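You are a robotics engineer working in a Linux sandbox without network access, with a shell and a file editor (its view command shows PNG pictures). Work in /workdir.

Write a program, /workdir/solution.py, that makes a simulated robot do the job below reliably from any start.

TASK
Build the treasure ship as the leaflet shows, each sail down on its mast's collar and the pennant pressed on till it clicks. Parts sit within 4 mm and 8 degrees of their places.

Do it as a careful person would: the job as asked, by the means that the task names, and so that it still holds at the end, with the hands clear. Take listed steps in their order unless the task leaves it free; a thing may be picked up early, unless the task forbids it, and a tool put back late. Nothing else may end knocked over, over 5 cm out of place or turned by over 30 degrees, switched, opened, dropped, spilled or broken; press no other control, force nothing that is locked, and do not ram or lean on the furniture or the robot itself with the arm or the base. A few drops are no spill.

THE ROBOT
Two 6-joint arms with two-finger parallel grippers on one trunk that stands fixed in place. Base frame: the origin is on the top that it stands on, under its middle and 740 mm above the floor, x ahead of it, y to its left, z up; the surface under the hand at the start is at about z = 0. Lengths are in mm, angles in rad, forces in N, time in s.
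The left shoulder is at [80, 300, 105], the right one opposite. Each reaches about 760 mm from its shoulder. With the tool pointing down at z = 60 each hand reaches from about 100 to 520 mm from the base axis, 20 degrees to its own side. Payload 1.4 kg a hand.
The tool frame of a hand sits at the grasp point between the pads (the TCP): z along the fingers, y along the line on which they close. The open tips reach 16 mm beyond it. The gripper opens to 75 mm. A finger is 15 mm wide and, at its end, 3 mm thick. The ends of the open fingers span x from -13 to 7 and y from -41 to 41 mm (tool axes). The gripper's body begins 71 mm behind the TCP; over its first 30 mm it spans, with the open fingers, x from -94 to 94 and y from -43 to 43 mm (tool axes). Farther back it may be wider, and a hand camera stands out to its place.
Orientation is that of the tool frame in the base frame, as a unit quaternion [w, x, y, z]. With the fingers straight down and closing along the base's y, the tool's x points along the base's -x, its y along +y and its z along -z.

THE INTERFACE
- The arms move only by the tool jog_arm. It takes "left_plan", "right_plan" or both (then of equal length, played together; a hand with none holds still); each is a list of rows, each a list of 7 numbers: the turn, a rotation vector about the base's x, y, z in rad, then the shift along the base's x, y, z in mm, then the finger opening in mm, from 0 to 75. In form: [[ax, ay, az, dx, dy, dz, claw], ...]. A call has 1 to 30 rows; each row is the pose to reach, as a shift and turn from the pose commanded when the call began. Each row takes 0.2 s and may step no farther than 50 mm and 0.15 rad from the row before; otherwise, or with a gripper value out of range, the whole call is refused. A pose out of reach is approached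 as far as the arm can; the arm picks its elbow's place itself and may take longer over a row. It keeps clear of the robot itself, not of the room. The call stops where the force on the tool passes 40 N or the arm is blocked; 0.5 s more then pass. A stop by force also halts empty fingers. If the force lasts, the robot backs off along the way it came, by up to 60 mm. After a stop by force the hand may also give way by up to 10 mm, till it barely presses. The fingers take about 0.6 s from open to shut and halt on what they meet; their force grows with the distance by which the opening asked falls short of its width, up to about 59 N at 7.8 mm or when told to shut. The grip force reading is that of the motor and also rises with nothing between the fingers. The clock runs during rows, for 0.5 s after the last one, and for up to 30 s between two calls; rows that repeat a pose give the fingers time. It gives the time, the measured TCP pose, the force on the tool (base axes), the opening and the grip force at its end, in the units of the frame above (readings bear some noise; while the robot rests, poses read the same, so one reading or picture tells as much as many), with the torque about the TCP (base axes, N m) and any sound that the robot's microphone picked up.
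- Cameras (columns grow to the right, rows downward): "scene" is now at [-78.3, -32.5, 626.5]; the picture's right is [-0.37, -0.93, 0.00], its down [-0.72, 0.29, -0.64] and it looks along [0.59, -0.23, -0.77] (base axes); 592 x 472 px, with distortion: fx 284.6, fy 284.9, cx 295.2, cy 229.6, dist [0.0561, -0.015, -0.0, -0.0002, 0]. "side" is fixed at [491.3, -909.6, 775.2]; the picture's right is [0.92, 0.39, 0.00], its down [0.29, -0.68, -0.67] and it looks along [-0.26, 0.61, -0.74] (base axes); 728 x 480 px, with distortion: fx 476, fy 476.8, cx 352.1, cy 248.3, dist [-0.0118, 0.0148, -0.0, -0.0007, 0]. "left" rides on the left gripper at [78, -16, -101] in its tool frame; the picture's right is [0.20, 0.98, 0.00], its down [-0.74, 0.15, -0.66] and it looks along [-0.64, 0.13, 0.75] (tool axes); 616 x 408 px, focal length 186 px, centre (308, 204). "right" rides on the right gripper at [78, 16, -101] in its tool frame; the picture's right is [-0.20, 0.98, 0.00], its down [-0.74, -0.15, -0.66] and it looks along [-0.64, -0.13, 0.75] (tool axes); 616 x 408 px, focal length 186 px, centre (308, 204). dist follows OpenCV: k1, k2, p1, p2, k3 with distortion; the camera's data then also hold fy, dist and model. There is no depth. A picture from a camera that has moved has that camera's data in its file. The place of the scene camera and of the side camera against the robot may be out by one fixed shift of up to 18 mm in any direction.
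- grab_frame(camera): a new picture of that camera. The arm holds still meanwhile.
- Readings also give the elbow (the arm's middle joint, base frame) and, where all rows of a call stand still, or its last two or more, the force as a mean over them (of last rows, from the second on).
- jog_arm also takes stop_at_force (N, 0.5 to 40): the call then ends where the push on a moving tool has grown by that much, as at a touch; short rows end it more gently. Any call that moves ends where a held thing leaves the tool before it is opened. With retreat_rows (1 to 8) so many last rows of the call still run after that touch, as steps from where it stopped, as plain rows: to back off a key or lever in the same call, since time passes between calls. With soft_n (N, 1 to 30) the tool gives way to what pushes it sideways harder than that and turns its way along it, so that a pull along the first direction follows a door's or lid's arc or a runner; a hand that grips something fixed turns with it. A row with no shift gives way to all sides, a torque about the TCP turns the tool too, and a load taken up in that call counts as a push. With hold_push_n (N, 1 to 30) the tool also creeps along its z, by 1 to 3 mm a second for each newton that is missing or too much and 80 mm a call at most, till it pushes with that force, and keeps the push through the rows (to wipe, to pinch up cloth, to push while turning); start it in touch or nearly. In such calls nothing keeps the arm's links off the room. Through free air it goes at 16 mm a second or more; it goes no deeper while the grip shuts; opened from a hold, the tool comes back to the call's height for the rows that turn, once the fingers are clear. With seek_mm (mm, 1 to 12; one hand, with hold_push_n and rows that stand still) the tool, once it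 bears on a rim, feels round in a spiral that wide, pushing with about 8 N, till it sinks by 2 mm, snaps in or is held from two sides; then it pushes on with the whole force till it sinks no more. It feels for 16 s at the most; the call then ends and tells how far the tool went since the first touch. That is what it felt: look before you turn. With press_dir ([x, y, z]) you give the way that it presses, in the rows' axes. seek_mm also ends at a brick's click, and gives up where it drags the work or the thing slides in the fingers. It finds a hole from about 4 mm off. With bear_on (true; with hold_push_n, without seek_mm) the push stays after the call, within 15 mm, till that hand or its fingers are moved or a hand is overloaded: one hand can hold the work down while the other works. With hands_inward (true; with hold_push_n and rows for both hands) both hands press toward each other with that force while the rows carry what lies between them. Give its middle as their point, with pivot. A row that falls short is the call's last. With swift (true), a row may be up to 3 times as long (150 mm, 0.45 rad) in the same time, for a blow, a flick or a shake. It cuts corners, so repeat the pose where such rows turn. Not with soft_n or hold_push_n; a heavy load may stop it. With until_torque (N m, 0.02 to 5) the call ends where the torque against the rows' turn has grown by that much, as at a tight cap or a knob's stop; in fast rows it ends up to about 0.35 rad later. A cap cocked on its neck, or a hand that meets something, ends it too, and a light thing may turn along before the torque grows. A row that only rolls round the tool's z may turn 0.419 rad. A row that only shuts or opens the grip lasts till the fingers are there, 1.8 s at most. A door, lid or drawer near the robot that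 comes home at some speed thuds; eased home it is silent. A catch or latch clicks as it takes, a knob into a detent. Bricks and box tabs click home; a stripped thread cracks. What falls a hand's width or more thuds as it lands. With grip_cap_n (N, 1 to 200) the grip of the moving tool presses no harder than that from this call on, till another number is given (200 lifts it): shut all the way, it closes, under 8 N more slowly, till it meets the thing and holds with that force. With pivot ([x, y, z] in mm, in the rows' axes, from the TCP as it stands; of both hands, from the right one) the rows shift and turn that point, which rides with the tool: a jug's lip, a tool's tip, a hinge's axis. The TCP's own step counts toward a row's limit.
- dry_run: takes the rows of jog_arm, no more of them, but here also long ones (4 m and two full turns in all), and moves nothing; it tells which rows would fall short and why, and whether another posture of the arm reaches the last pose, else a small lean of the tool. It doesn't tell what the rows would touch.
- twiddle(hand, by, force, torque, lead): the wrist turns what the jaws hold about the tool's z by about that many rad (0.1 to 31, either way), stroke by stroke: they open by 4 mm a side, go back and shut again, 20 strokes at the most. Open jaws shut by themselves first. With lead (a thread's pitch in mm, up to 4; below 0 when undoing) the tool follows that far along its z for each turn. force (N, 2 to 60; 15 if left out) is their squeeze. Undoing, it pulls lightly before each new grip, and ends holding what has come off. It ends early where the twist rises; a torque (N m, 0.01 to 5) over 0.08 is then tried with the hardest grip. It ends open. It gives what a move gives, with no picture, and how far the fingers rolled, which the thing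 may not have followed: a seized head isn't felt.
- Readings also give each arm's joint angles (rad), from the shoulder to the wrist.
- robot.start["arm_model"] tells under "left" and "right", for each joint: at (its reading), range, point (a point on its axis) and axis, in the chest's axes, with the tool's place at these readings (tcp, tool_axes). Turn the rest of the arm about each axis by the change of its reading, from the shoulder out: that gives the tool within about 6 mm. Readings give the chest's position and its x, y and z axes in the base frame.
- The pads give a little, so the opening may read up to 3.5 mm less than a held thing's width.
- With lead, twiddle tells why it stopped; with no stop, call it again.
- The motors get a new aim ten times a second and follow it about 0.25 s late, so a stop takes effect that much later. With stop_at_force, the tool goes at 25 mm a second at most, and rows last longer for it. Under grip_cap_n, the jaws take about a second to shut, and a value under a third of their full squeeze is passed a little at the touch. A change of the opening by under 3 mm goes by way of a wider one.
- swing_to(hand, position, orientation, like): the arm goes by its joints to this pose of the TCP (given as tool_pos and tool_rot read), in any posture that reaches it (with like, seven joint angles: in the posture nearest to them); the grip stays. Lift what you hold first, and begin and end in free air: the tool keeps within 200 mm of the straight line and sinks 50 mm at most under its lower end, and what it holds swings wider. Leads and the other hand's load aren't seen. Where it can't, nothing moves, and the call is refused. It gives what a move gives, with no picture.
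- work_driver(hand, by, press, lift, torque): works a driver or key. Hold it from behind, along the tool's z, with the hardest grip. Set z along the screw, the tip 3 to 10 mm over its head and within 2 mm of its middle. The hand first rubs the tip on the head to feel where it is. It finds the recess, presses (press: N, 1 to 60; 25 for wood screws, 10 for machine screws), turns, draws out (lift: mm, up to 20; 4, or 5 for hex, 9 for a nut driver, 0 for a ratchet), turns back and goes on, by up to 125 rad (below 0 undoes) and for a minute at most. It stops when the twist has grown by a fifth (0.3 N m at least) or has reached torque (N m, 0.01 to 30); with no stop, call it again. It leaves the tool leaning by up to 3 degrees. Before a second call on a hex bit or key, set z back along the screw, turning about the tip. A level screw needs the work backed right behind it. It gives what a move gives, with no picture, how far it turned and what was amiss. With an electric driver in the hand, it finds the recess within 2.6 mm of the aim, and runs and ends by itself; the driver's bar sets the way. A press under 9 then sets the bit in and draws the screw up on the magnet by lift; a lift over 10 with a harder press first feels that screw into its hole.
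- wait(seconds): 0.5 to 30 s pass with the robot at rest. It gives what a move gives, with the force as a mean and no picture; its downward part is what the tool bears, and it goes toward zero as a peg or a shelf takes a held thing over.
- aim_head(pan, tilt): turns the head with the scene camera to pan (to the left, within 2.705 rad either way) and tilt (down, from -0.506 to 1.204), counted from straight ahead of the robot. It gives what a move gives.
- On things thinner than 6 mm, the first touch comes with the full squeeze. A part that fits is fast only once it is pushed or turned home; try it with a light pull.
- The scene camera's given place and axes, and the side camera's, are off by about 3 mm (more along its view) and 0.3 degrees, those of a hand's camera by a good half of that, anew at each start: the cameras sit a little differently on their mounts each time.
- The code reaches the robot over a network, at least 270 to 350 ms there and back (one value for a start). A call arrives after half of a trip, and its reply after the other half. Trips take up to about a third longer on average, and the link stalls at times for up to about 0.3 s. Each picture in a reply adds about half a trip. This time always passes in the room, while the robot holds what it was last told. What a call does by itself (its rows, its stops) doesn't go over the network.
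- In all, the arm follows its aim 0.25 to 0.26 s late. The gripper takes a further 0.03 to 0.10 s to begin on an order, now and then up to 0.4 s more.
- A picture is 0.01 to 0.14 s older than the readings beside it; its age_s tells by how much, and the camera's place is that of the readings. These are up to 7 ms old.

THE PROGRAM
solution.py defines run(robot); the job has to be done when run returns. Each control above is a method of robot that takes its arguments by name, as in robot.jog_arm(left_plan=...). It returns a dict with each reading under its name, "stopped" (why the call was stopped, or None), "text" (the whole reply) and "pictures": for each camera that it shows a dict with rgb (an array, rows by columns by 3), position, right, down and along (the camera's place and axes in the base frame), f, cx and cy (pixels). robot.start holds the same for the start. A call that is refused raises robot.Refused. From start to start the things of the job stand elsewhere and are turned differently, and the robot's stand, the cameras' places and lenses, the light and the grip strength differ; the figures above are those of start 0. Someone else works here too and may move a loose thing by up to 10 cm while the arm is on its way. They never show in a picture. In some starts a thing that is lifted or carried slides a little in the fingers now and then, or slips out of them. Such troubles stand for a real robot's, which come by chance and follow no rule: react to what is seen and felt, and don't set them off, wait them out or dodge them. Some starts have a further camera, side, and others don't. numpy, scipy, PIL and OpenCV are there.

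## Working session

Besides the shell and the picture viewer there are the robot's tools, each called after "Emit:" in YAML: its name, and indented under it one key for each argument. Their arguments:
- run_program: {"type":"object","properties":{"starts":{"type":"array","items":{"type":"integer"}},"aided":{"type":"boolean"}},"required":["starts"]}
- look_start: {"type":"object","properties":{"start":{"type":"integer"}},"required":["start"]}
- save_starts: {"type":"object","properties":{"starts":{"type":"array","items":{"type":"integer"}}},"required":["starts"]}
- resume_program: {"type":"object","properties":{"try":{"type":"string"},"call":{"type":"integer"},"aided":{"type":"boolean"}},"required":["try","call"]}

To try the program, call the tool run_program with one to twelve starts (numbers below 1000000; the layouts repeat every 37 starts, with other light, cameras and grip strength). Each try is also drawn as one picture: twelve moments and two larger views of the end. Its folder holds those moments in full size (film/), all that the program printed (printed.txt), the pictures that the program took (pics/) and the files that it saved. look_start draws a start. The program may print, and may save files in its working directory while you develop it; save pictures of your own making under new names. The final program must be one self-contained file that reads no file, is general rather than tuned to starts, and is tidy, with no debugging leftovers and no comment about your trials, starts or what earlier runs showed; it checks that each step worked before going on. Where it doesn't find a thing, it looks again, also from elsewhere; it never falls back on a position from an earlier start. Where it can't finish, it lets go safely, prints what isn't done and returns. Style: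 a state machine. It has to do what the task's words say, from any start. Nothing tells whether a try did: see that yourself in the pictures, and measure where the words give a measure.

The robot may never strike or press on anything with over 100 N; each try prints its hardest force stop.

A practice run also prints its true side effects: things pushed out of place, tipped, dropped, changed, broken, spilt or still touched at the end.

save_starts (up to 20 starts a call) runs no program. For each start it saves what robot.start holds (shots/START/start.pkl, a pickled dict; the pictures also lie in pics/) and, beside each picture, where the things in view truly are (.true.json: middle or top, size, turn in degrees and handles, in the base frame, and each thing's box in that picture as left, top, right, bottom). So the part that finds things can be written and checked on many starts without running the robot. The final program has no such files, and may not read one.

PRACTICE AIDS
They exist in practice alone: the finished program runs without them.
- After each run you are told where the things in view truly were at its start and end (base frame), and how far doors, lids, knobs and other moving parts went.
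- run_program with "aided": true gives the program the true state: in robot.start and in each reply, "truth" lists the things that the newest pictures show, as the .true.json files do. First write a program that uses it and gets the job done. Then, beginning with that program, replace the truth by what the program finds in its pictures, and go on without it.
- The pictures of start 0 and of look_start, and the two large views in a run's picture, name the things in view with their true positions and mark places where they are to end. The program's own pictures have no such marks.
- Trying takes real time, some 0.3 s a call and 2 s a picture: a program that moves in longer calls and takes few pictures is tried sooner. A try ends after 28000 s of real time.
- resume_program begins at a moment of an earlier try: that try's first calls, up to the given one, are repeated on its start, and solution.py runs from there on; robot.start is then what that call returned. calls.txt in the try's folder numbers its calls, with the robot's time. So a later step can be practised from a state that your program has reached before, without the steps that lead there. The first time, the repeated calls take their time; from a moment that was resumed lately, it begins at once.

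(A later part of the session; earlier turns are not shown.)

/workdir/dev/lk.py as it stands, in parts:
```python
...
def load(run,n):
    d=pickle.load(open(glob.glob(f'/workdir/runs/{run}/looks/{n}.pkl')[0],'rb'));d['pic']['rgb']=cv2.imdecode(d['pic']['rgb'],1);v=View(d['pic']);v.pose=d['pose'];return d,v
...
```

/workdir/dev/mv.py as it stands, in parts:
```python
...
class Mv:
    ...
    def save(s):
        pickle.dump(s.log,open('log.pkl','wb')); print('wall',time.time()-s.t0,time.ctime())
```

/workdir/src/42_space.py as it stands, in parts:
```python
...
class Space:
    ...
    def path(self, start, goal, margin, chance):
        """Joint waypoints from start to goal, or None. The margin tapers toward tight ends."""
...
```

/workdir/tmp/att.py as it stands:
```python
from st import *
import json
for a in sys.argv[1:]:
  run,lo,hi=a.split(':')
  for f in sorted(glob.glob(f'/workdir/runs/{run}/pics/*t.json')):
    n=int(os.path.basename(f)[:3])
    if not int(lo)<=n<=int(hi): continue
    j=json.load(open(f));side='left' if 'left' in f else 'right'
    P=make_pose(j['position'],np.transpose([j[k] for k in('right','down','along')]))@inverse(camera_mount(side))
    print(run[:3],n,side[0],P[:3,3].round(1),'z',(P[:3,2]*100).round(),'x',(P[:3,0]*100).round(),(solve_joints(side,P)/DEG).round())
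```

```bash
cd /workdir && cat src/85_handling.py
```

```text
# --------------------------------------------------------------------------
# Handling: taking a part, fitting it, laying it down, swinging it round a mast.
# --------------------------------------------------------------------------

GRIP = 32.0
POISE, LAG = 5.5, 4.2  # Heights in mm: over an entry while lining up, and behind the command once a part bears on something.
FEELERS = ((0, 0), (0, 0), (1, 0), (-1, 0), (0, 1), (0, -1), (2, 0), (-2, 0), (3, 0), (-3, 0))  # Along and across the line of sight.


def back_off(rig, arm):
    rig.glide(arm, arm.tool.pose @ shift(0, 0, -STAND_OFF), 8)


def let_go(rig, arm):
    arm.held = None
    rig.set_fingers(arm, opening_for(arm.width, PLAY_TO_LEAVE))
    back_off(rig, arm)


def take(rig, move, rise):
    arm, thing, planned = move.arm, move.thing, move.thing.pose
    grasp = inverse(planned) @ move.source @ move.grasp
    opening = arm.opening = opening_for(move.width, PLAY_TO_TAKE + norm(apply(move.source, thing.shape.middle) - thing.middle))
    rig.reach(arm, thing.pose @ grasp @ shift(0, 0, -STAND_OFF))
    if not rig.look(arm, thing)[0] >= SEEN:
        raise Unseen(thing)
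    rig.check_landmarks()
    if lie_apart(thing, thing.pose, planned):
        raise Setback(f"the {thing.kind.name} has moved")
    standing_off = arm.tool.pose
    try:
        for back in (STAND_OFF - 8, 22, 0, 0, 0):
            if rig.settle(arm, thing.pose @ grasp @ shift(0, 0, -back), thing)[0] < SEEN - 0.12 or lie_apart(thing, thing.pose, planned):
                raise Unseen(thing)
            error = (inverse(arm.tool.pose) @ thing.pose @ grasp)[:3, 3]
            if norm(error) < 1.7:
                break
    except Setback as setback:
        rig.glide(arm, standing_off, 60 if isinstance(setback, Blocked) else 8)
        raise
    rig.set_fingers(arm, 0, grip_cap_n=GRIP)
    note("grasp", error, arm.width, move.width)  # dev
    if arm.width < max(1.0, move.width - 3.5) or arm.width > move.width + 3:
        rig.set_fingers(arm, max(opening, opening_for(arm.width, PLAY_TO_TAKE)))
        back_off(rig, arm)
        raise Dropped(thing)
    thing.local = thing.local @ grasp @ inverse(move.grasp)
    thing.taken_from.append(planned)
    rig.note_held(thing, arm, move.grasp)
    rig.look(arm, thing)
    rig.glide(arm, shift(0, 0, rise + 4) @ arm.tool.pose, 6)
    rig.look(arm, thing)
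    note("in hand", dd(thing.local, inverse(move.grasp)), arm.width)  # dev


def lower(rig, arm, seat, heights):
    """Lower a held part through heights over a seat till it bears on something; gives its height then."""
    thing = arm.held
    for height in heights:
        rig.glide(arm, shift(0, 0, height) @ seat @ inverse(thing.local), 3.5, WIGGLE)
        reached = thing.pose[2, 3] - seat[2, 3]
        note("lower", height, dd(thing.pose, seat))  # dev
        if reached - height > LAG:
            break
    return reached


class Fitting:
    """Puts a held part into its seat: lines it up by sight, feels whether it goes in, and tries beside if it doesn't."""

    def __init__(self, rig, arm, step, hull, bearer, yaw):
        self.rig, self.arm, self.thing, self.step, self.hull, self.bearer = rig, arm, arm.held, step, hull, bearer
        self.seat = shift(step.seat) @ turn(2, yaw)

    def line(self, entry, aside):
        """The pose at the foot of the upright line on which the part passes an entry, so far aside."""
        first = self.step.entries[0]
        if entry == first:
            return shift(aside - first * Z) @ self.bearer.pose @ self.seat @ shift(first * Z)
        pose = self.hull.pose @ shift(self.bearer.local[:3, 3]) @ self.seat
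        return nudged(pose, np.r_[0, 0, 0, np.cross(Z, aside) / (first - entry)])

    def poise(self, height, entry, aside):
        for _ in range(3):
            pose = shift(0, 0, height) @ self.line(entry, aside) @ inverse(self.thing.local)
            seen = self.rig.settle(self.arm, pose, self.hull, self.bearer, self.thing)
            for thing, quality, least in zip((self.hull, self.bearer), seen, (SEEN - 0.05, SEEN - 0.15)):
                if quality < least:
                    raise Unseen(thing)
            if self.arm.grip.unsure:
                self.look_across()
            error = difference(self.thing.pose, self.line(entry, aside))
            note("poise", height, error[:3], error[3:] / DEG)  # dev
            if norm(error[:2]) < (0.9 if height < entry + 10 else 3) and norm(error[3:]) < 1.5 * DEG:
                return

    def checkpoints(self, entry):
        """The heights at which to feel whether the part is still going down, till just over the next entry."""
        end = next((lower_entry + POISE for lower_entry in self.step.entries if lower_entry < entry), None)
        heights = [entry - 7] + list(np.arange(entry - 14, (end or 0) + 3, -18))
        return heights + ([end] if end else [-6, -12])

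    def look_across(self):
        """Let the other hand's camera see how the part sits in the fingers."""
        rig, arm, thing, other = self.rig, self.arm, self.thing, self.rig.other(self.arm)
        grip = arm.grip = arm.grip._replace(unsure=False)
        try:
            point_camera_at(rig, thing.shape, thing.pose, arms=[other], ignored=[thing], used=[arm.camera.pose[:3, 3]])
        except Setback:
            return
        arm.grip = grip._replace(doubt=grip.doubt + 0.5 * thing.play)
        own, across = (rig.look(looker, self.hull, self.bearer, thing)[2] for looker in (arm, other))
        arm.grip = Grip(thing.local, rig.belief.own_doubt(thing), False) if across >= SEEN else grip
        note("ACROSS", dd(arm.grip.local, grip.local))  # dev
        thing.local = arm.grip.local
        rig.park(other)
        if across < SEEN - 0.1 and not own > SEEN + 0.1:
            raise Setback(f"the {thing.kind.name} isn't held as it should be")

    def tow(self):
        """If something lies under the rudder's blade, draw the hull ahead by the post; tells whether it did."""
        rig, arm, hull, thing = self.rig, self.arm, self.hull, self.thing
        ahead, start, ways = hull.pose[:3, 0], shift(0, 0, 9) @ hull.pose @ self.seat, np.arange(0, 33, 3)
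        blades = carried(shift(np.outer(ways, ahead)) @ hull.pose @ self.seat, np.insert(RUDDER.shape.points, 3, 2.5, axis=1))
        clear = shape_gaps(blades, rig.bodies(hull, *(other for other in rig.things if other.parent is not World))).min(1) > 0
        if clear[0] or not clear.any():
            return False
        needed, pull, moved = ways[clear.argmax()], 0, 0
        while moved < needed and pull < moved + 32:
            rig.glide(arm, shift(pull * ahead) @ start @ inverse(thing.local), 2.5, WIGGLE)
            moved, pull = max(apply(inverse(start) @ thing.pose, 20 * Z)[0] - 1.5, 0), pull + 5
        rig.glide(arm, shift(moved * ahead) @ start @ inverse(thing.local), 2.5, WIGGLE)
        hull.local = shift(moved * ahead) @ hull.local
        rig.belief.loosen(hull, 0.3 * hull.play)
        rig.look(arm, hull, thing)
        note("TOWED", needed, moved, pull)  # dev
        return True

    def has_clicked(self):
        return any(sound in self.rig.heard for sound in ("snap", "click"))

    def passes(self, entry):
        """Try to get the part past an entry, and after the last one home."""
        rig, arm, heights = self.rig, self.arm, self.checkpoints(entry)
        for attempt, (ahead, across) in enumerate(FEELERS):
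            sight = unit(apply(self.line(entry, np.zeros(3)), self.step.clear * Z) - arm.camera.pose[:3, 3])
            forth = unit(sight * (1, 1, 0))
            aside = 1.5 * (ahead * forth + across * np.cross(Z, forth))
            self.poise(entry + POISE, entry, aside)
            reached = lower(rig, arm, self.line(entry, aside), heights)
            if self.thing.kind is RUDDER and self.hull.kind is HULL and 3.5 < reached < entry - 6 and self.tow():
                reached = lower(rig, arm, self.line(entry, aside), heights[1:])
            if self.thing.kind is PENNANT:
                for newtons in (5, 9, 14):
                    if not self.has_clicked() and -7 < reached < entry - 3:
                        rig.press(arm, newtons)
                if self.has_clicked():
                    return True
            elif -7 < reached < max(heights[-1] + POISE + 4, min(entry / 2, 6)):
                return True
            note("BLOCKED", reached, entry)  # dev
            arm.grip = arm.grip._replace(unsure=attempt % 6 == 0)
            rig.glide(arm, shift(0, 0, entry + POISE + 3 - reached) @ arm.tool.pose, 5)
        return False

    def run(self):
        rig, arm, step, centred = self.rig, self.arm, self.step, np.zeros(3)
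        rig.reach(arm, shift(0, 0, step.clear + HOVER) @ self.line(step.entries[0], centred) @ inverse(self.thing.local))
        if not rig.look(arm, self.hull, self.bearer, self.thing)[2] >= SEEN:
            arm.grip = arm.grip._replace(unsure=True)
        self.poise(step.clear + HOVER - 3, step.entries[0], centred)
        rig.heard = ""
        if not all(self.passes(entry) for entry in step.entries):
            raise Setback(f"the {step.name} doesn't go in", weight=2)
        rig.press(arm, 0)
        rig.note_seated(self.thing, self.bearer, shift(step.seat) if self.thing.kind in MASTS else self.seat)


def lay_down(rig, arm, pose):
    thing = arm.held
    if rig.stand_at(thing.kind, pose):
        tray, stand, _ = rig.stand_at(thing.kind, pose)
        Fitting(rig, arm, stand, tray, tray, heading(pose) - heading(tray.pose)).run()
        rig.note_resting(thing, thing.pose)
    else:
        rig.reach(arm, shift(0, 0, LIFT) @ pose @ inverse(thing.local))
        rig.look(arm, thing)
        rig.settle(arm, shift(0, 0, HOVER) @ pose @ inverse(thing.local), thing)
        lower(rig, arm, pose, (2, -5, -10))
        rig.press(arm, 0)
        rig.note_resting(thing, shift(*(thing.pose - pose)[:2, 3], 0) @ pose)
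    let_go(rig, arm)
    if not rig.look(arm, thing)[0] >= SEEN:
        raise Unseen(thing)


def set_down_here(rig, arm):
    """The last resort: lower a part onto whatever lies under it, and let go."""
    thing = arm.held
    height = apply(thing.pose, thing.shape.corners)[:, 2].min()
    lower(rig, arm, shift(0, 0, -height) @ thing.pose, np.arange(height - 8, -16, -8))
    rig.note_resting(thing, thing.pose)
    let_go(rig, arm)


def swing(rig, thing, stroke):
    """Push a sail or the pennant round its mast, the last bit by sight."""
    arm, way, goal = stroke.arm, np.sign(stroke.angle), heading(thing.local) + stroke.angle
    rig.set_fingers(arm, 0)
    rig.reach(arm, stroke_tools(thing.pose, stroke.axes, stroke.point, -way * RUN_UP) @ shift(0, 0, -STAND_OFF))
    if rig.look(arm, thing.parent, thing)[1] < SEEN:
        raise Unseen(thing)
    for back in (STAND_OFF / 2, 0):
        rig.settle(arm, stroke_tools(thing.pose, stroke.axes, stroke.point, -way * RUN_UP) @ shift(0, 0, -back), thing.parent, thing)
    start, pushed = thing.pose, -RUN_UP
    further = RUN_UP + way * wrap(goal - heading(thing.local)) - 8 * DEG
    for _ in range(6):
        angles = np.linspace(pushed, pushed + further, int(abs(further) / STROKE_STEP) + 2)[1:]
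        rig.play(arm, [arm.aim_for(tool) for tool in stroke_tools(start, stroke.axes, stroke.point, way * angles)])
        thing.local = thing.local @ turn(2, way * (max(angles[-1], 0) - max(pushed, 0)))
        rig.belief.loosen(thing, thing.play)
        seen = rig.look(arm, thing.parent, thing)[1]
        pushed, further = angles[-1], min(way * wrap(goal - heading(thing.local)), 10 * DEG)
        note("swung", pushed / DEG, heading(thing.local) / DEG)  # dev
        if further < 1.5 * DEG or not seen >= SEEN or pushed > abs(stroke.angle) + 15 * DEG:
            break
    rig.glide(arm, stroke_tools(start, stroke.axes, stroke.point, way * max(pushed - RUN_UP, -RUN_UP)), 4)
    back_off(rig, arm)
```

```bash
cd /workdir && cat src/70_rig.py
```

```text
# --------------------------------------------------------------------------
# The robot at work: moving its arms and looking at things that it knows.
# --------------------------------------------------------------------------

# Friction holds each joint anywhere within this band about its command; a fading shake frees it.
FRICTION_BAND = np.array([6, 13, -14, 10, 6, 7]) * 1e-3
SETTLE, WIGGLE = np.linspace(2.0, 0.5, 9), np.linspace(2.0, 0.8, 6)
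STIFFNESS = np.array([80, 80, 80, 10, 10, 10]) * 1e3  # N mm / rad
TOOL_JITTER = spread(1.4, 1.4, 0.4, 0.4)
READY_ERROR = 3.0  # How far the tool is from where it is read while the arm stands ready; elsewhere it is more.
RAISED, FOLDED = np.array([0, -0.25, 1.5, 1.3, 0, 0]), np.array([0, -0.45, 1.33, 1.3, 0, 0])
SEEN, GONE = 0.45, 0.22  # Qualities of a fit.
SQUARED_UP = np.diag([0.7, 0.4, 0.7, 0.5 * DEG, 0.8 * DEG, 0.5 * DEG]) ** 2
SLIP = np.diag([3.5, 0.15, 3.5, 0.5 * DEG, 6 * DEG, 0.5 * DEG]) ** 2
TRUST = 0.01  # The weight of a picture of a thing in the hand.
Grip = namedtuple("Grip", "local doubt unsure")  # How a thing was last known to sit in the hand.


class Setback(Exception):
    """A step didn't work, perhaps because a thing isn't as believed. Its weight counts toward giving the step up."""

    def __init__(self, text, thing=None, weight=1):
        super().__init__(text)
        self.thing, self.weight = thing, weight


class Blocked(Setback):
    """An arm met something that wasn't foreseen."""


class Balked(Blocked):
    """The robot itself kept an arm from a pose."""


class Unseen(Setback):
    def __init__(self, thing):
        super().__init__(f"the {thing.kind.name} isn't seen where it should be", thing)


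class Lost(Setback):
    """A part has to be sought anew."""


class Dropped(Lost):
    def __init__(self, thing):
        super().__init__(f"the {thing.kind.name} has got away from the fingers", thing)


class Thing(Node):
    """A part or a fixture. Its play is how far a knock or a slip may move it between two looks."""

    def __init__(self, kind):
        super().__init__(np.eye(4))
        self.kind, self.shape, self.play, self.taken_from = kind, kind.shape, np.zeros((6, 6)), []

    @property
    def middle(self):
        return apply(self.pose, self.shape.middle)


def resting_doubt(kind, pose, up, tilt):
    """The doubt of a thing that may slide and turn where it rests. Parts may also rise and, save a standing barrel, lean."""
    spin = 0.01 if kind.folds == Kind.ROUND and lean(pose) < 0.3 else 250 / kind.shape.radius
    tilt = 0.2 if kind is BARREL and lean(pose) < 0.3 else tilt
    rock = 1.0 if kind.pinches else 0.01
    foot = np.r_[apply(pose, kind.shape.middle)[:2], apply(pose, kind.shape.corners)[:, 2].min()]
    return about(foot, pose, spread(4, up * rock, tilt * rock, spin))


class Arm:
    def __init__(self, side, belief, reply):
        self.side, self.belief, self.held, self.grip, self.casts = side, belief, None, None, []
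        foot = belief.reset(Node(shift(arm_base(side))), spread(35, 12, 0.3, 0.1))
        self.linkage = belief.reset(Linkage(side, foot), Linkage.DOUBT)
        self.tool = belief.reset(Node(np.eye(4), self.linkage), TOOL_JITTER)
        axes = in_base_axes(camera_mount(side))
        self.camera = belief.reset(Node(camera_mount(side), self.tool), axes @ spread(1.5, 3.5, 0.2, 0.2) @ axes.T)
        self.read(reply)
        doubt, ready_place = belief.doubt(self.linkage, World), np.diag([READY_ERROR ** -2] * 3 + [0] * 3)
        belief.learn(self.linkage, World, doubt, self.linkage.pose, np.linalg.inv(np.linalg.inv(doubt) + ready_place))
        self.aim, self.sag = self.linkage.joints, np.zeros(6)
        self.command, self.opening = forward(side, self.aim), min(self.width, WIDE_OPEN)

    def read(self, reply):
        w, x, y, z = reply[self.side + "_tool_rot"]
        self.read_pose(make_pose(reply[self.side + "_tool_pos"], Rotation.from_quat([x, y, z, w]).as_matrix()))
        self.width = reply[self.side + "_grip_width"]

    def read_pose(self, pose):
        joints = solve_joints(self.side, pose)
        self.belief.fade(self.tool, math.exp(-norm((joints - self.linkage.joints) * JOINT_WEIGHTS) / 300), TOOL_JITTER)
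        self.linkage.read(joints)

    @property
    def joints(self):
        """The joint angles of a faultless arm with the tool where it truly is."""
        return solve_joints(self.side, self.tool.pose)

    def solve(self, poses):
        """The joint angles for tool poses, and the room that they leave both in truth and as read.

        The arm's control gets unsteady where it reads the elbow as much straighter than it is, and with the wrist over the foot.
        """
        joints, read = solve_joints(self.side, poses), self.linkage.joints_for(poses) - self.linkage.errors[:6]
        steady = (read[..., 2] - STRETCHED) / (joints[..., 2] - STRETCHED + 1e-6) - 0.58
        outward = norm((poses @ inverse(TOOL))[..., :2, 3] - arm_base(self.side)[:2]) / 150 - 0.4
        return joints, np.minimum.reduce([joint_room(joints), joint_room(read), steady, outward])

    def aim_for(self, pose):
        return self.linkage.reading_for(pose @ inverse(self.tool.local)) - self.sag

    def rows(self, poses):
        return [np.r_[np.roll(difference(pose, self.command), 3), self.opening].tolist() for pose in poses]

    def gripper(self):
        return gripper_shape(round(self.width / 2) * 2), self.tool.pose

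    def hand(self):
        load = carried(self.held.local, self.held.kind.balls) if self.held else NO_BALLS
        return np.vstack([hand_balls(self.side, max(self.opening, self.width)), load])

    def balls(self, joints=None):
        frames = link_frames(self.side, self.joints if joints is None else joints)
        return np.vstack([link_balls(frames), carried(frames[-1], self.hand())])


def eased(start, end, count):
    """So many points from start to end, closer together at both."""
    pace = np.minimum(np.minimum(np.arange(1, count + 1), np.arange(count, 0, -1)), 3)
    return start + np.outer(np.cumsum(pace) / pace.sum(), end - start)


def unwound(rows):
    """Rows whose turn goes on past half a circle instead of jumping to the other way round."""
    rows = np.array(rows)
    for before, turned in zip(rows[:, :3], rows[1:, :3]):
        if before @ turned < -4:
            turned -= 2 * math.pi * unit(turned)
    return rows.tolist()


class Rig:
    def __init__(self, robot):
        self.robot, self.belief, self.heard, self.chance = robot, Belief(), "", np.random.default_rng(0)
        self.things, self.unexplored, self.table = [], [], None
        self.landmarks = {}  # From the end of the survey on: how well the hull and each tray were last seen.
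        self.barriers = [block(72, 200, 16, shift(arm_base(side))) for side in SIDES]
        self.arms = {side: Arm(side, self.belief, robot.start) for side in SIDES}

    def other(self, arm):
        return next(other for other in self.arms.values() if other is not arm)

    def obstacles(self, *ignored):
        return self.bodies(*ignored) + self.barriers

    def bodies(self, *ignored):
        return [(thing.shape, thing.pose) for thing in self.things if thing not in ignored]

    def space(self, arm):
        return Space(arm, arm.hand(), self.obstacles(arm.held) + self.unexplored, self.other(arm).balls() + (0, 0, 0, 15))

    def stands(self, kind):
        """The trays' pegs, holes or slots that keep a kind upright: the tray, the way in, and the pose there."""
        return [(tray, stand, tray.pose @ shift(stand.seat)) for tray in self.things for stand in STANDS
                if stand.kind is kind and stand.bearer == tray.kind.name]

    def stand_at(self, kind, pose):
        return next((found for found in self.stands(kind) if norm((found[2] - pose)[:3, 3]) < 8 and lean(pose) < 0.3), None)

    def note_resting(self, thing, pose):
        """Take a thing as resting at about this pose. Beside a rim, a part may lean on that or stand on either side of it."""
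        thing.local, thing.parent, thing.play = pose, World, resting_doubt(thing.kind, pose, 1.0, 3.5)
        stand, skin = self.stand_at(thing.kind, pose), np.maximum(apply(pose, thing.shape.skin), (-np.inf, -np.inf, TRAY_FLOOR + 6))
        propped = not stand and shape_gaps(np.insert(skin, 3, 0, axis=1), self.bodies(thing)).min() < 5
        self.belief.reset(thing, resting_doubt(thing.kind, pose, *((4.5, 5.0) if propped else (0.25, 0.8))))
        if thing not in self.things:
            self.things.append(thing)
        if stand and thing.kind is RUDDER:
            self.note_seated(thing, stand[0], shift(stand[1].seat))
            thing.play = 0.02 * thing.play

    def note_held(self, thing, arm, grasp):
        """Take a thing as held. The pads have squared it up; it may yet slide along them and turn between them."""
        error = difference(inverse(arm.tool.pose) @ thing.pose @ grasp, np.eye(4))
        thing.local, thing.parent = nudged(np.eye(4), error * (1, 0, 1, 0, 1, 0)) @ inverse(grasp), arm.tool
        thing.play, axes = about(np.zeros(3), thing.local, SLIP), in_base_axes(thing.local)
        rolled = axes @ spread(0, 0, 0, 7 * (thing.kind is PENNANT)) @ axes.T
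        arm.held, arm.grip = thing, Grip(thing.local, about(np.zeros(3), thing.local, SQUARED_UP) + rolled, thing.kind in (PENNANT, RUDDER))
        self.belief.reset(thing, arm.grip.doubt)

    def note_seated(self, thing, bearer, seat):
        """Take a thing as sitting in its seat, where a mast may lean and what sits on a mast may swing."""
        thing.local, thing.parent = seat, bearer
        if thing.kind in MASTS:
            thing.play = about(apply(seat, 12 * Z), seat, spread(0.3, 0.1, 1.5, 0.01))
        else:
            thing.play = spread(0.5, 0.5, *((0.2, 0.01) if thing.kind is BARREL else (1.2, 7) if thing.kind.vanes else (1.0, 1.5)))
        self.belief.reset(thing, thing.play)

    def play(self, arm, aims, shakes=(), **options):
        """Go through joint aims, one to a row, leading them against friction; the last are shaken by so many friction bands."""
        joints, plain = np.array(aims), len(aims) - len(shakes)
        joints[:plain] += 0.6 * np.abs(FRICTION_BAND) * np.tanh(np.diff(joints[:plain], axis=0, prepend=[arm.aim]) / 0.002)
        joints[plain:] += np.outer(np.multiply(shakes, (-1) ** np.arange(len(shakes))), FRICTION_BAND)
        poses = [arm.command]
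        for pose in forward(arm.side, np.vstack([joints, aims[-1]]).clip(JOINT_LOW, JOINT_HIGH)):
            step = difference(pose, poses[-1])
            count = int(max(norm(step[:3]) / 49, norm(step[3:]) / 0.145)) + 1
            poses += [nudged(poses[-1], step * (i + 1) / count) for i in range(count)]
        for first in range(1, len(poses), 30):
            chunk = poses[first:first + 30]
            reply = self.robot.jog_arm(**{arm.side + "_plan": arm.rows(chunk)}, **options)
            self.heard += reply["text"]
            self.belief.fade(arm.tool, 0.98, TOOL_JITTER)
            arm.read(reply)
            arm.command, arm.aim = chunk[-1], aims[-1]
            balked = "out of reach" in reply["text"]
            if balked or reply["stopped"]:
                arm.aim = arm.linkage.joints
                arm.command = forward(arm.side, arm.aim)
            if arm.held and (arm.width < 1 or "left the tool" in reply["text"]):
                thing, arm.held = arm.held, None
                raise Dropped(thing)
            if reply["stopped"]:
                raise Blocked(f"the {arm.side} arm stopped: {reply['stopped']}")
            if balked:
                raise Balked(f"the {arm.side} arm fell short")

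    def glide(self, arm, pose, pace=12.0, shakes=()):
        """Move the tool in a straight line, by so many mm a row, then shake it to rest as hard as there is room for."""
        start, aim = forward(arm.side, arm.aim), arm.aim_for(pose)
        step = difference(forward(arm.side, aim), start)
        count = int(max(norm(step[:3]), 150 * norm(step[3:])) / pace) + 1
        aims = [solve_joints(arm.side, nudged(start, step * i / count)) for i in range(1, count)]
        try:
            self.play(arm, aims + [aim] * max(1, len(shakes)), shakes)
        except Balked:
            if not len(shakes):
                raise
            self.glide(arm, pose, pace, shakes[4:])

    def settle(self, arm, pose, *things):
        """Glide to a pose in free air, look at things from there, and note how far the arm sags."""
        self.glide(arm, pose, 7, SETTLE)
        seen = self.look(arm, *things)
        arm.sag += 0.35 * (np.clip(arm.linkage.joints - arm.aim, -0.012, 0.012) - arm.sag)
        note("sag", (arm.linkage.joints - arm.aim) * 1e3)  # dev
        return seen

    def press(self, arm, newtons):
        """Press what an arm holds straight down from where it is; with no force, ease off."""
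        joints = arm.linkage.joints
        wrench = -newtons * np.r_[Z, np.cross(arm.held.pose[:3, 3] - arm.tool.pose[:3, 3], Z)]
        aim = joints - arm.sag + wrench @ jacobian(arm.side, joints) / STIFFNESS
        self.play(arm, [*np.linspace(arm.aim, aim, 4)[1:]] + [aim] * 5, WIGGLE)

    def check_landmarks(self):
        for thing, quality in self.landmarks.items():
            if quality < GONE:
                raise Unseen(thing)

    def leeway(self, arm, pose, opening):
        """The share of some sidesteps from a pose that the robot would allow; None if it won't let the hand so near to itself at all.

        A dry run goes by the fingers as they stand, so they are set first.
        """
        hand = hand_balls(arm.side, opening)
        if Space(arm, hand, []).gaps_to_robot(arm.aim_for(pose))[0].min() > 75:
            return 1.0
        self.park(self.other(arm), arm.solve(pose)[0])
        if opening > arm.opening:
            self.park(arm)
        if opening != arm.opening:
            self.set_fingers(arm, opening)
        approach = [arm.aim_for(tool) for tool in (pose @ shift(0, 0, -STAND_OFF), pose, shift(0, 0, LIFT) @ pose)]
        sidesteps = [arm.aim_for(shift(aside) @ pose) for radius in (4, 8) for aside in level(circle(radius, corners=4), -0.4 * radius)]
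        route = Space(arm, hand, [], self.other(arm).balls()).path(arm.aim, approach[0], 28, self.chance) or [arm.aim, approach[0]]
        aims = np.vstack([np.linspace(a, b, 19 // (len(route) - 1) + 1)[1:] for a, b in zip(route, route[1:])] + approach + sidesteps)
        text = self.robot.dry_run(**{arm.side + "_plan": unwound(arm.rows(forward(arm.side, aims)))})["text"]
        short = re.search(r"fall short: row (\d+)", text)
        refused = len(aims) + 1 - int(short[1]) if short else 0
        return 1 - refused / len(sidesteps) if refused <= len(sidesteps) else None

    def travel(self, arm, joints):
        """Go round all that stands in the way."""
        self.check_landmarks()
        space = self.space(arm)
        route = next(filter(None, (space.path(arm.joints, joints, margin, self.chance) for margin in (28, 14, 8))), None)
        if route is None:
            raise Setback(f"no free way for the {arm.side} arm")
        self.follow(arm, route)

    def follow(self, arm, route):
        aims = []
        for start, end in zip(route, route[1:]):
            poses = forward(arm.side, np.linspace(start, end, 9))
            steps = np.array([difference(b, a) for a, b in zip(poses, poses[1:])])
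            count = int(8 * max(norm(steps[:, :3]).max() / 40, norm(steps[:, 3:]).max() / 0.135)) + 3
            aims += [arm.aim_for(pose) for pose in forward(arm.side, eased(start, end, count))]
        try:
            self.play(arm, aims)
        except Blocked:
            reached = norm((aims - arm.aim) * JOINT_WEIGHTS).argmin()
            ahead = forward(arm.side, aims[min(reached + 2, len(aims) - 1)])
            self.play(arm, aims[max(reached - 1, 0)::-1])
            self.unexplored.append(block(20, 20, 20, ahead))
            raise

    def reach(self, arm, pose):
        """Get the other arm out of the way, then travel to a pose."""
        joints, room = arm.solve(pose)
        self.park(self.other(arm), joints)
        if room < 0.02 or self.space(arm).gap(joints) < -4:
            raise Setback(f"the {arm.side} hand can't get there")
        self.travel(arm, joints)

    def park(self, arm, goal=None, widest=1.3):
        """Raise an arm and swing it as far aside as the table goes, clear of the other arm and of that one's goal."""
        swings, other = np.outer(np.linspace(widest, 0.1, 9), np.eye(6)[0] * SIDES[arm.side]), self.other(arm)
        postures, hand = np.vstack([RAISED + swings, FOLDED + swings]), np.vstack([hand_balls(arm.side, WIDE_OPEN), arm.hand()])
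        to_room = np.minimum(Space(arm, hand, self.barriers).gap(postures), 25)
        to_other = np.minimum(Space(arm, hand, [], np.vstack([other.balls(), other.balls(goal)]) + (0, 0, 0, 40)).gaps(postures), 25)
        parked = postures[(to_room + to_other.mean(1) + 0.1 * to_other.min(1)).argmax()]
        if np.abs(arm.joints - parked).max() > 0.15:
            self.travel(arm, parked)

    def set_fingers(self, arm, opening, **options):
        arm.opening = opening
        self.play(arm, [arm.aim], **options)

    def hand_view(self, arm):
        view = View(self.robot.grab_frame(camera=arm.side)["pictures"][arm.side])
        arm.read_pose(view.pose @ inverse(camera_mount(arm.side)))
        view.pose = arm.camera.pose
        arm.casts.append(0.8 * view.cast_at(apply(arm.tool.pose, arm.gripper()[0].skin), "any"))
        view.balance(np.median(arm.casts, axis=0))
        return view

    def screens(self, *ignored):
        """All that may hide something from a camera."""
        return self.bodies(*ignored) + [arm.gripper() for arm in self.arms.values()]

    def look(self, arm, *things, view=None):
        """Measure the landmarks near a hand's camera, then these things; gives how well each of them was seen."""
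        view = view or self.hand_view(arm)
        near = [thing for kind in LANDMARKS for thing in self.things if thing.kind is kind
                and norm((thing.middle - view.eye)[:2]) < 150 + view.pose[2, 3]]
        found = {thing: self.measure_held(view, arm) if thing is arm.held else self.measure(view, arm.camera, thing)
                 for thing in dict.fromkeys(near + list(things))}
        self.landmarks.update({thing: found[thing] for thing in near if thing in self.landmarks and not math.isnan(found[thing])})
        dev_look(self, arm, view, found)  # dev
        return [found[thing] for thing in things]

    def measure(self, view, camera, thing):
        """Fit a thing to a view and learn from it. Gives the quality of the fit, or nan where too little shows."""
        view.pose, screens = camera.pose, self.screens(thing)
        doubt = self.belief.doubt(thing, camera) + sighting_slack(view.eye, thing.pose, thing.shape)
        axes, chosen = in_base_axes(thing.parent.pose), None
        for share in (0.003, 1.0, 6.0):
            wider = doubt + share * axes @ thing.play @ axes.T
            sighting = fit_shape(view, thing.shape, thing.pose, wider, screens)
            if chosen is None or sighting.quality > chosen[0].quality + 0.07:
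                chosen = sighting, share, wider
            if sighting.count == 0 or sighting.quality > (0.8 if share < 1 and thing.kind.pinches else 0.62):
                break
        sighting, share, wider = chosen
        if sighting.count < (20 if thing.kind.pinches else 90):
            return math.nan
        if thing.kind is BARREL and thing.parent in self.things and not is_plain(view, BARREL_LID, sighting.pose, screens):
            return 0.0  # Hoops show where the lid should be.
        quality = sighting.quality - (0.015 * share if thing.kind.pinches else 0.15 * min(share, 1))
        if quality >= SEEN:
            self.belief.loosen(thing, share * thing.play)
            self.belief.learn(thing, camera, wider, sighting.pose, sighting.covariance)
        DEV['share'][thing] = share  # dev
        return quality

    def measure_held(self, view, arm):
        """Fit what a hand holds to its own camera's view. All such views err alike, so each replaces the last."""
        thing, grip, axes, chosen = arm.held, arm.grip, in_base_axes(arm.tool.pose), None
        view.pose, thing.local = arm.camera.pose, grip.local
        for share in (0.03, 1.0, 6.0):
            doubt = axes @ (grip.doubt + share * thing.play) @ axes.T
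            sighting = fit_shape(view, thing.shape, thing.pose, doubt, self.screens(thing))
            if chosen is None or sighting.quality + sighting.telltale > 1.2 * (chosen.quality + chosen.telltale) + 0.04:
                chosen, evidence = sighting, Evidence(sighting, thing.pose, doubt, TRUST)
            if sighting.count == 0 or sighting.quality + sighting.telltale > 1.45:
                break
        if chosen.count < 20:
            return math.nan
        if chosen.quality >= SEEN:
            firm, slid = (evidence.weighed(axes @ (grip.doubt + share * thing.play) @ axes.T) for share in (0, 1.5))
            slipped = slid[0] > firm[0] + 1.5
            DEV['odds'] = slid[0] - firm[0]; DEV['share'][thing] = float(slipped)  # dev
            _, step, doubt = slid if slipped else firm
            thing.move(axes.T @ step)
            self.belief.reset(thing, axes.T @ doubt @ axes)
            if slipped:
                arm.grip = Grip(thing.local, axes.T @ doubt @ axes, True)
        return chosen.quality

    def calibrate_camera(self, arm):
        """Find out from the fingers in its picture how a hand's camera sits on its mount."""
        view = self.hand_view(arm)
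        doubt = self.belief.doubt(arm.tool, arm.camera) + spread(0.2, 0.2, 0.2, 0.2)
        sighting = fit_shape(view, gripper_shape(round(arm.width)), arm.tool.pose, doubt)
        if sighting.quality >= SEEN:
            self.belief.learn(arm.tool, arm.camera, doubt, sighting.pose, sighting.covariance)
        note("fingers", arm.side, sighting.quality, difference(arm.camera.local, camera_mount(arm.side))[:3])  # dev
        return sighting.quality >= SEEN
```

```bash
cd /workdir && sed -n 178,196p runs/040_start313/calls.txt; ls runs/040_start313/pics | grep png | awk -F_ '$1>=176 && $1<=222' | tr '\n' ' '; cd tmp; python att.py 040_start313:176:222; cat > full.py <<'E'
import sys,glob,os,numpy as np
from PIL import Image,ImageDraw
tiles=[]
for a in sys.argv[1:]:
  run,lo,hi=a.split(':')
  for f in sorted(glob.glob(f'/workdir/runs/{run}/pics/*.png')):
    n=int(os.path.basename(f)[:3])
    if not int(lo)<=n<=int(hi): continue
    t=Image.open(f).convert('RGB').resize((462,306),Image.BICUBIC)
    t=Image.fromarray((255*(np.asarray(t)/255)**0.7).astype('uint8'))
    ImageDraw.Draw(t).text((2,2),run[:3]+' '+os.path.basename(f)[:-4],fill='yellow');tiles.append(t)
W=3;out=Image.new('RGB',(462*W,306*((len(tiles)+W-1)//W)))
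for i,t in enumerate(tiles): out.paste(t,(462*(i%W),306*(i//W)))
out.save('/workdir/tmp/a.png');print(len(tiles))
E
python full.py 040_start313:186:203
```

```text
178 482.0 s grab_frame
179 484.8 s jog_arm
180 485.1 s grab_frame
181 488.8 s jog_arm
182 489.1 s grab_frame
183 492.3 s jog_arm
184 492.7 s grab_frame
185 496.2 s jog_arm
186 496.6 s grab_frame
187 499.9 s jog_arm
188 502.3 s jog_arm
189 505.0 s jog_arm
190 506.5 s jog_arm
191 509.0 s jog_arm
192 509.4 s grab_frame
193 535.4 s jog_arm
194 537.9 s jog_arm
195 538.2 s dry_run
196 540.7 s jog_arm
176_left.png 178_left.png 180_left.png 182_left.png 184_left.png 187_left.png 189_left.png 195_left.png 202_right.png 204_right.png 206_right.png 208_right.png 211_right.png 213_right.png 215_right.png 217_right.png 219_right.png 040 176 l [355.9 276.3  39.3] z [ 38. -42. -82.] x [-50.  65. -57.] [  4.  -6. 132.  30.  26.  50.]
040 178 l [354.  275.9  75.5] z [ 38. -42. -83.] x [-51.  65. -56.] [  4.  -9. 126.  40.  26.  50.]
040 180 l [ 269.  -143.4  102.8] z [ 22. -52. -83.] x [-37.  74. -56.] [-64.  27.  80.  39.   2.  -0.]
040 182 l [ 267.7 -144.4   95.9] z [ 21. -51. -83.] x [-37.  75. -55.] [-64.  28.  80.  39.   2.  -1.]
040 184 l [ 267.1 -143.5   88.2] z [ 21. -51. -83.] x [-37.  75. -55.] [-64.  28.  82.  37.   2.  -1.]
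040 187 l [ 267.2 -144.1   88.3] z [ 21. -51. -84.] x [-37.  75. -55.] [-64.  28.  81.  37.   2.  -1.]
040 189 l [ 267.9 -146.1   88.5] z [ 21. -51. -83.] x [-37.  75. -55.] [-64.  28.  81.  37.   2.  -1.]
040 195 l [ 258.  -125.6  117.5] z [ 21. -52. -83.] x [-37.  74. -56.] [-64.  22.  84.  40.   2.  -1.]
040 202 r [299.  165.   82.3] z [ 39.  35. -85.] x [-62. -58. -53.] [65. 39. 64. 47. 12. 19.]
040 204 r [302.4 164.6  70.1] z [ 39.  35. -85.] x [-63. -57. -52.] [64. 40. 66. 45. 11. 19.]
040 206 r [309.4 172.2  55.3] z [ 39.  36. -85.] x [-63. -57. -53.] [64. 42. 65. 42. 11. 19.]
040 208 r [317.6 180.6  35.2] z [ 39.  36. -85.] x [-63. -57. -53.] [64. 46. 64. 40. 11. 19.]
040 211 r [318.5 180.   35.3] z [ 39.  36. -85.] x [-63. -57. -53.] [64. 46. 64. 40. 11. 19.]
040 213 r [318.3 177.9  65.6] z [ 39.  35. -85.] x [-63. -57. -52.] [63. 46. 57. 48. 11. 19.]
040 215 r [ 273.3 -135.7  108.5] z [ 46.  24. -86.] x [-75. -42. -52.] [ 40. -19. 127.  42.   7.   9.]
040 217 r [ 272.5 -136.1  105.4] z [ 46.  24. -85.] x [-74. -42. -52.] [ 40. -20. 128.  41.   6.   9.]
040 219 r [ 273.7 -135.1   96.7] z [ 46.  25. -85.] x [-74. -42. -53.] [ 40. -19. 130.  38.   6.   9.]
4
```

View /workdir/tmp/a.png

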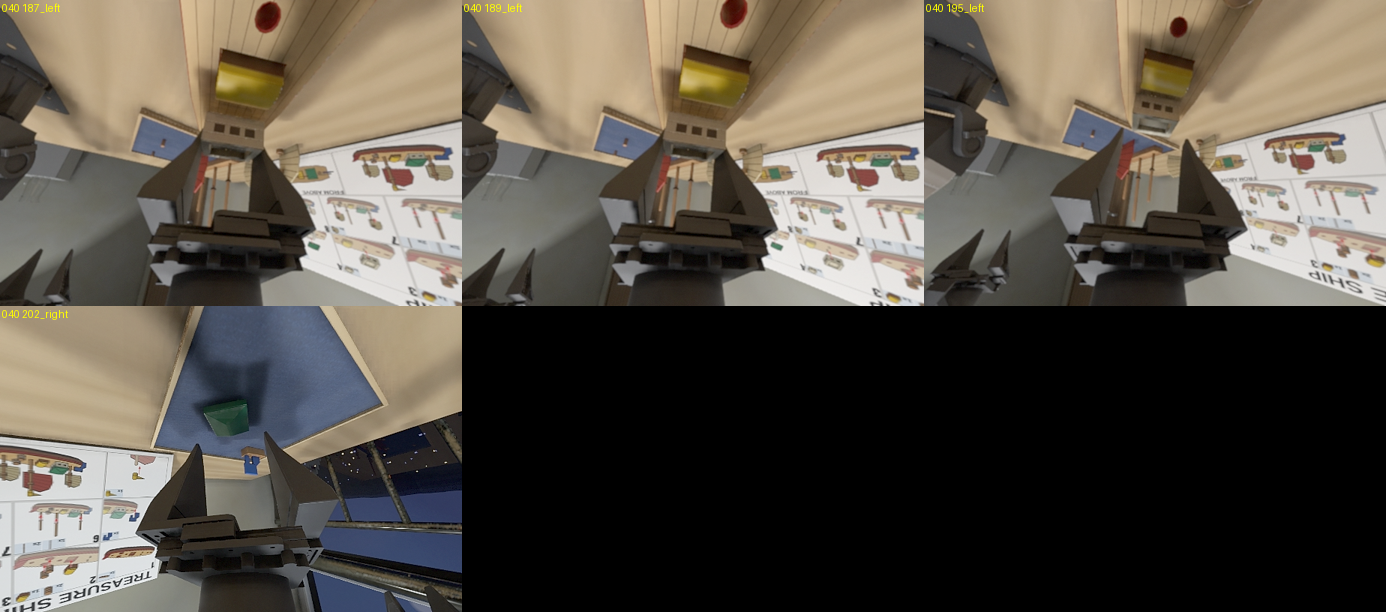

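```bash
cd /workdir/tmp; python att.py 040_start313:220:262; python - <<'E'
import json
print(json.load(open('/workdir/runs/040_start313/pics/219_right.json')))
E
python full.py 040_start313:226:256
```

```text
040 226 r [ 250.6 -147.7  128.1] z [ 47.  26. -84.] x [-73. -43. -54.] [ 41. -27. 127.  47.   6.   9.]
040 234 l [411.4 298.  107.3] z [  6. -50. -87.] x [-10. -87.  49.] [ 19.  24.  90.  73.  29. -64.]
040 236 l [410.9 293.6 100.2] z [  3. -50. -86.] x [-10. -86.  50.] [ 18.  25.  90.  74.  29. -64.]
040 238 l [410.1 284.1  83.2] z [  1. -50. -86.] x [-10. -86.  50.] [ 17.  26.  92.  71.  29. -65.]
040 240 l [410.6 273.3  62. ] z [ -0. -51. -86.] x [ -9. -86.  51.] [ 15.  27.  96.  66.  29. -68.]
040 242 l [410.1 273.4  62.6] z [ -0. -51. -86.] x [ -9. -86.  51.] [ 15.  27.  96.  66.  29. -67.]
040 244 l [414.2 276.4 106.2] z [  0. -49. -87.] x [-10. -87.  49.] [ 15.  25.  88.  75.  28. -67.]
040 248 l [110.   78.5  91.9] z [ -7. -11. -99.] x [100.   3.  -8.] [-85. -16. 126.  65.   5.  93.]
040 250 l [107.2  79.   81.3] z [ -8. -11. -99.] x [100.   1.  -9.] [-85. -16. 128.  62.   5.  94.]
040 255 l [107.6  82.9 130. ] z [ -7. -11. -99.] x [100.   0.  -7.] [-86. -18. 118.  74.   5.  94.]
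{'position': [161.7, -179.1, 141.8], 'right': [-0.3297, 0.9392, 0.0961], 'down': [0.317, 0.0142, 0.9483], 'along': [0.8893, 0.343, -0.3024], 'f': 185.9, 'cx': 308.0, 'cy': 204.0, 'age_s': 0.041}
10
```

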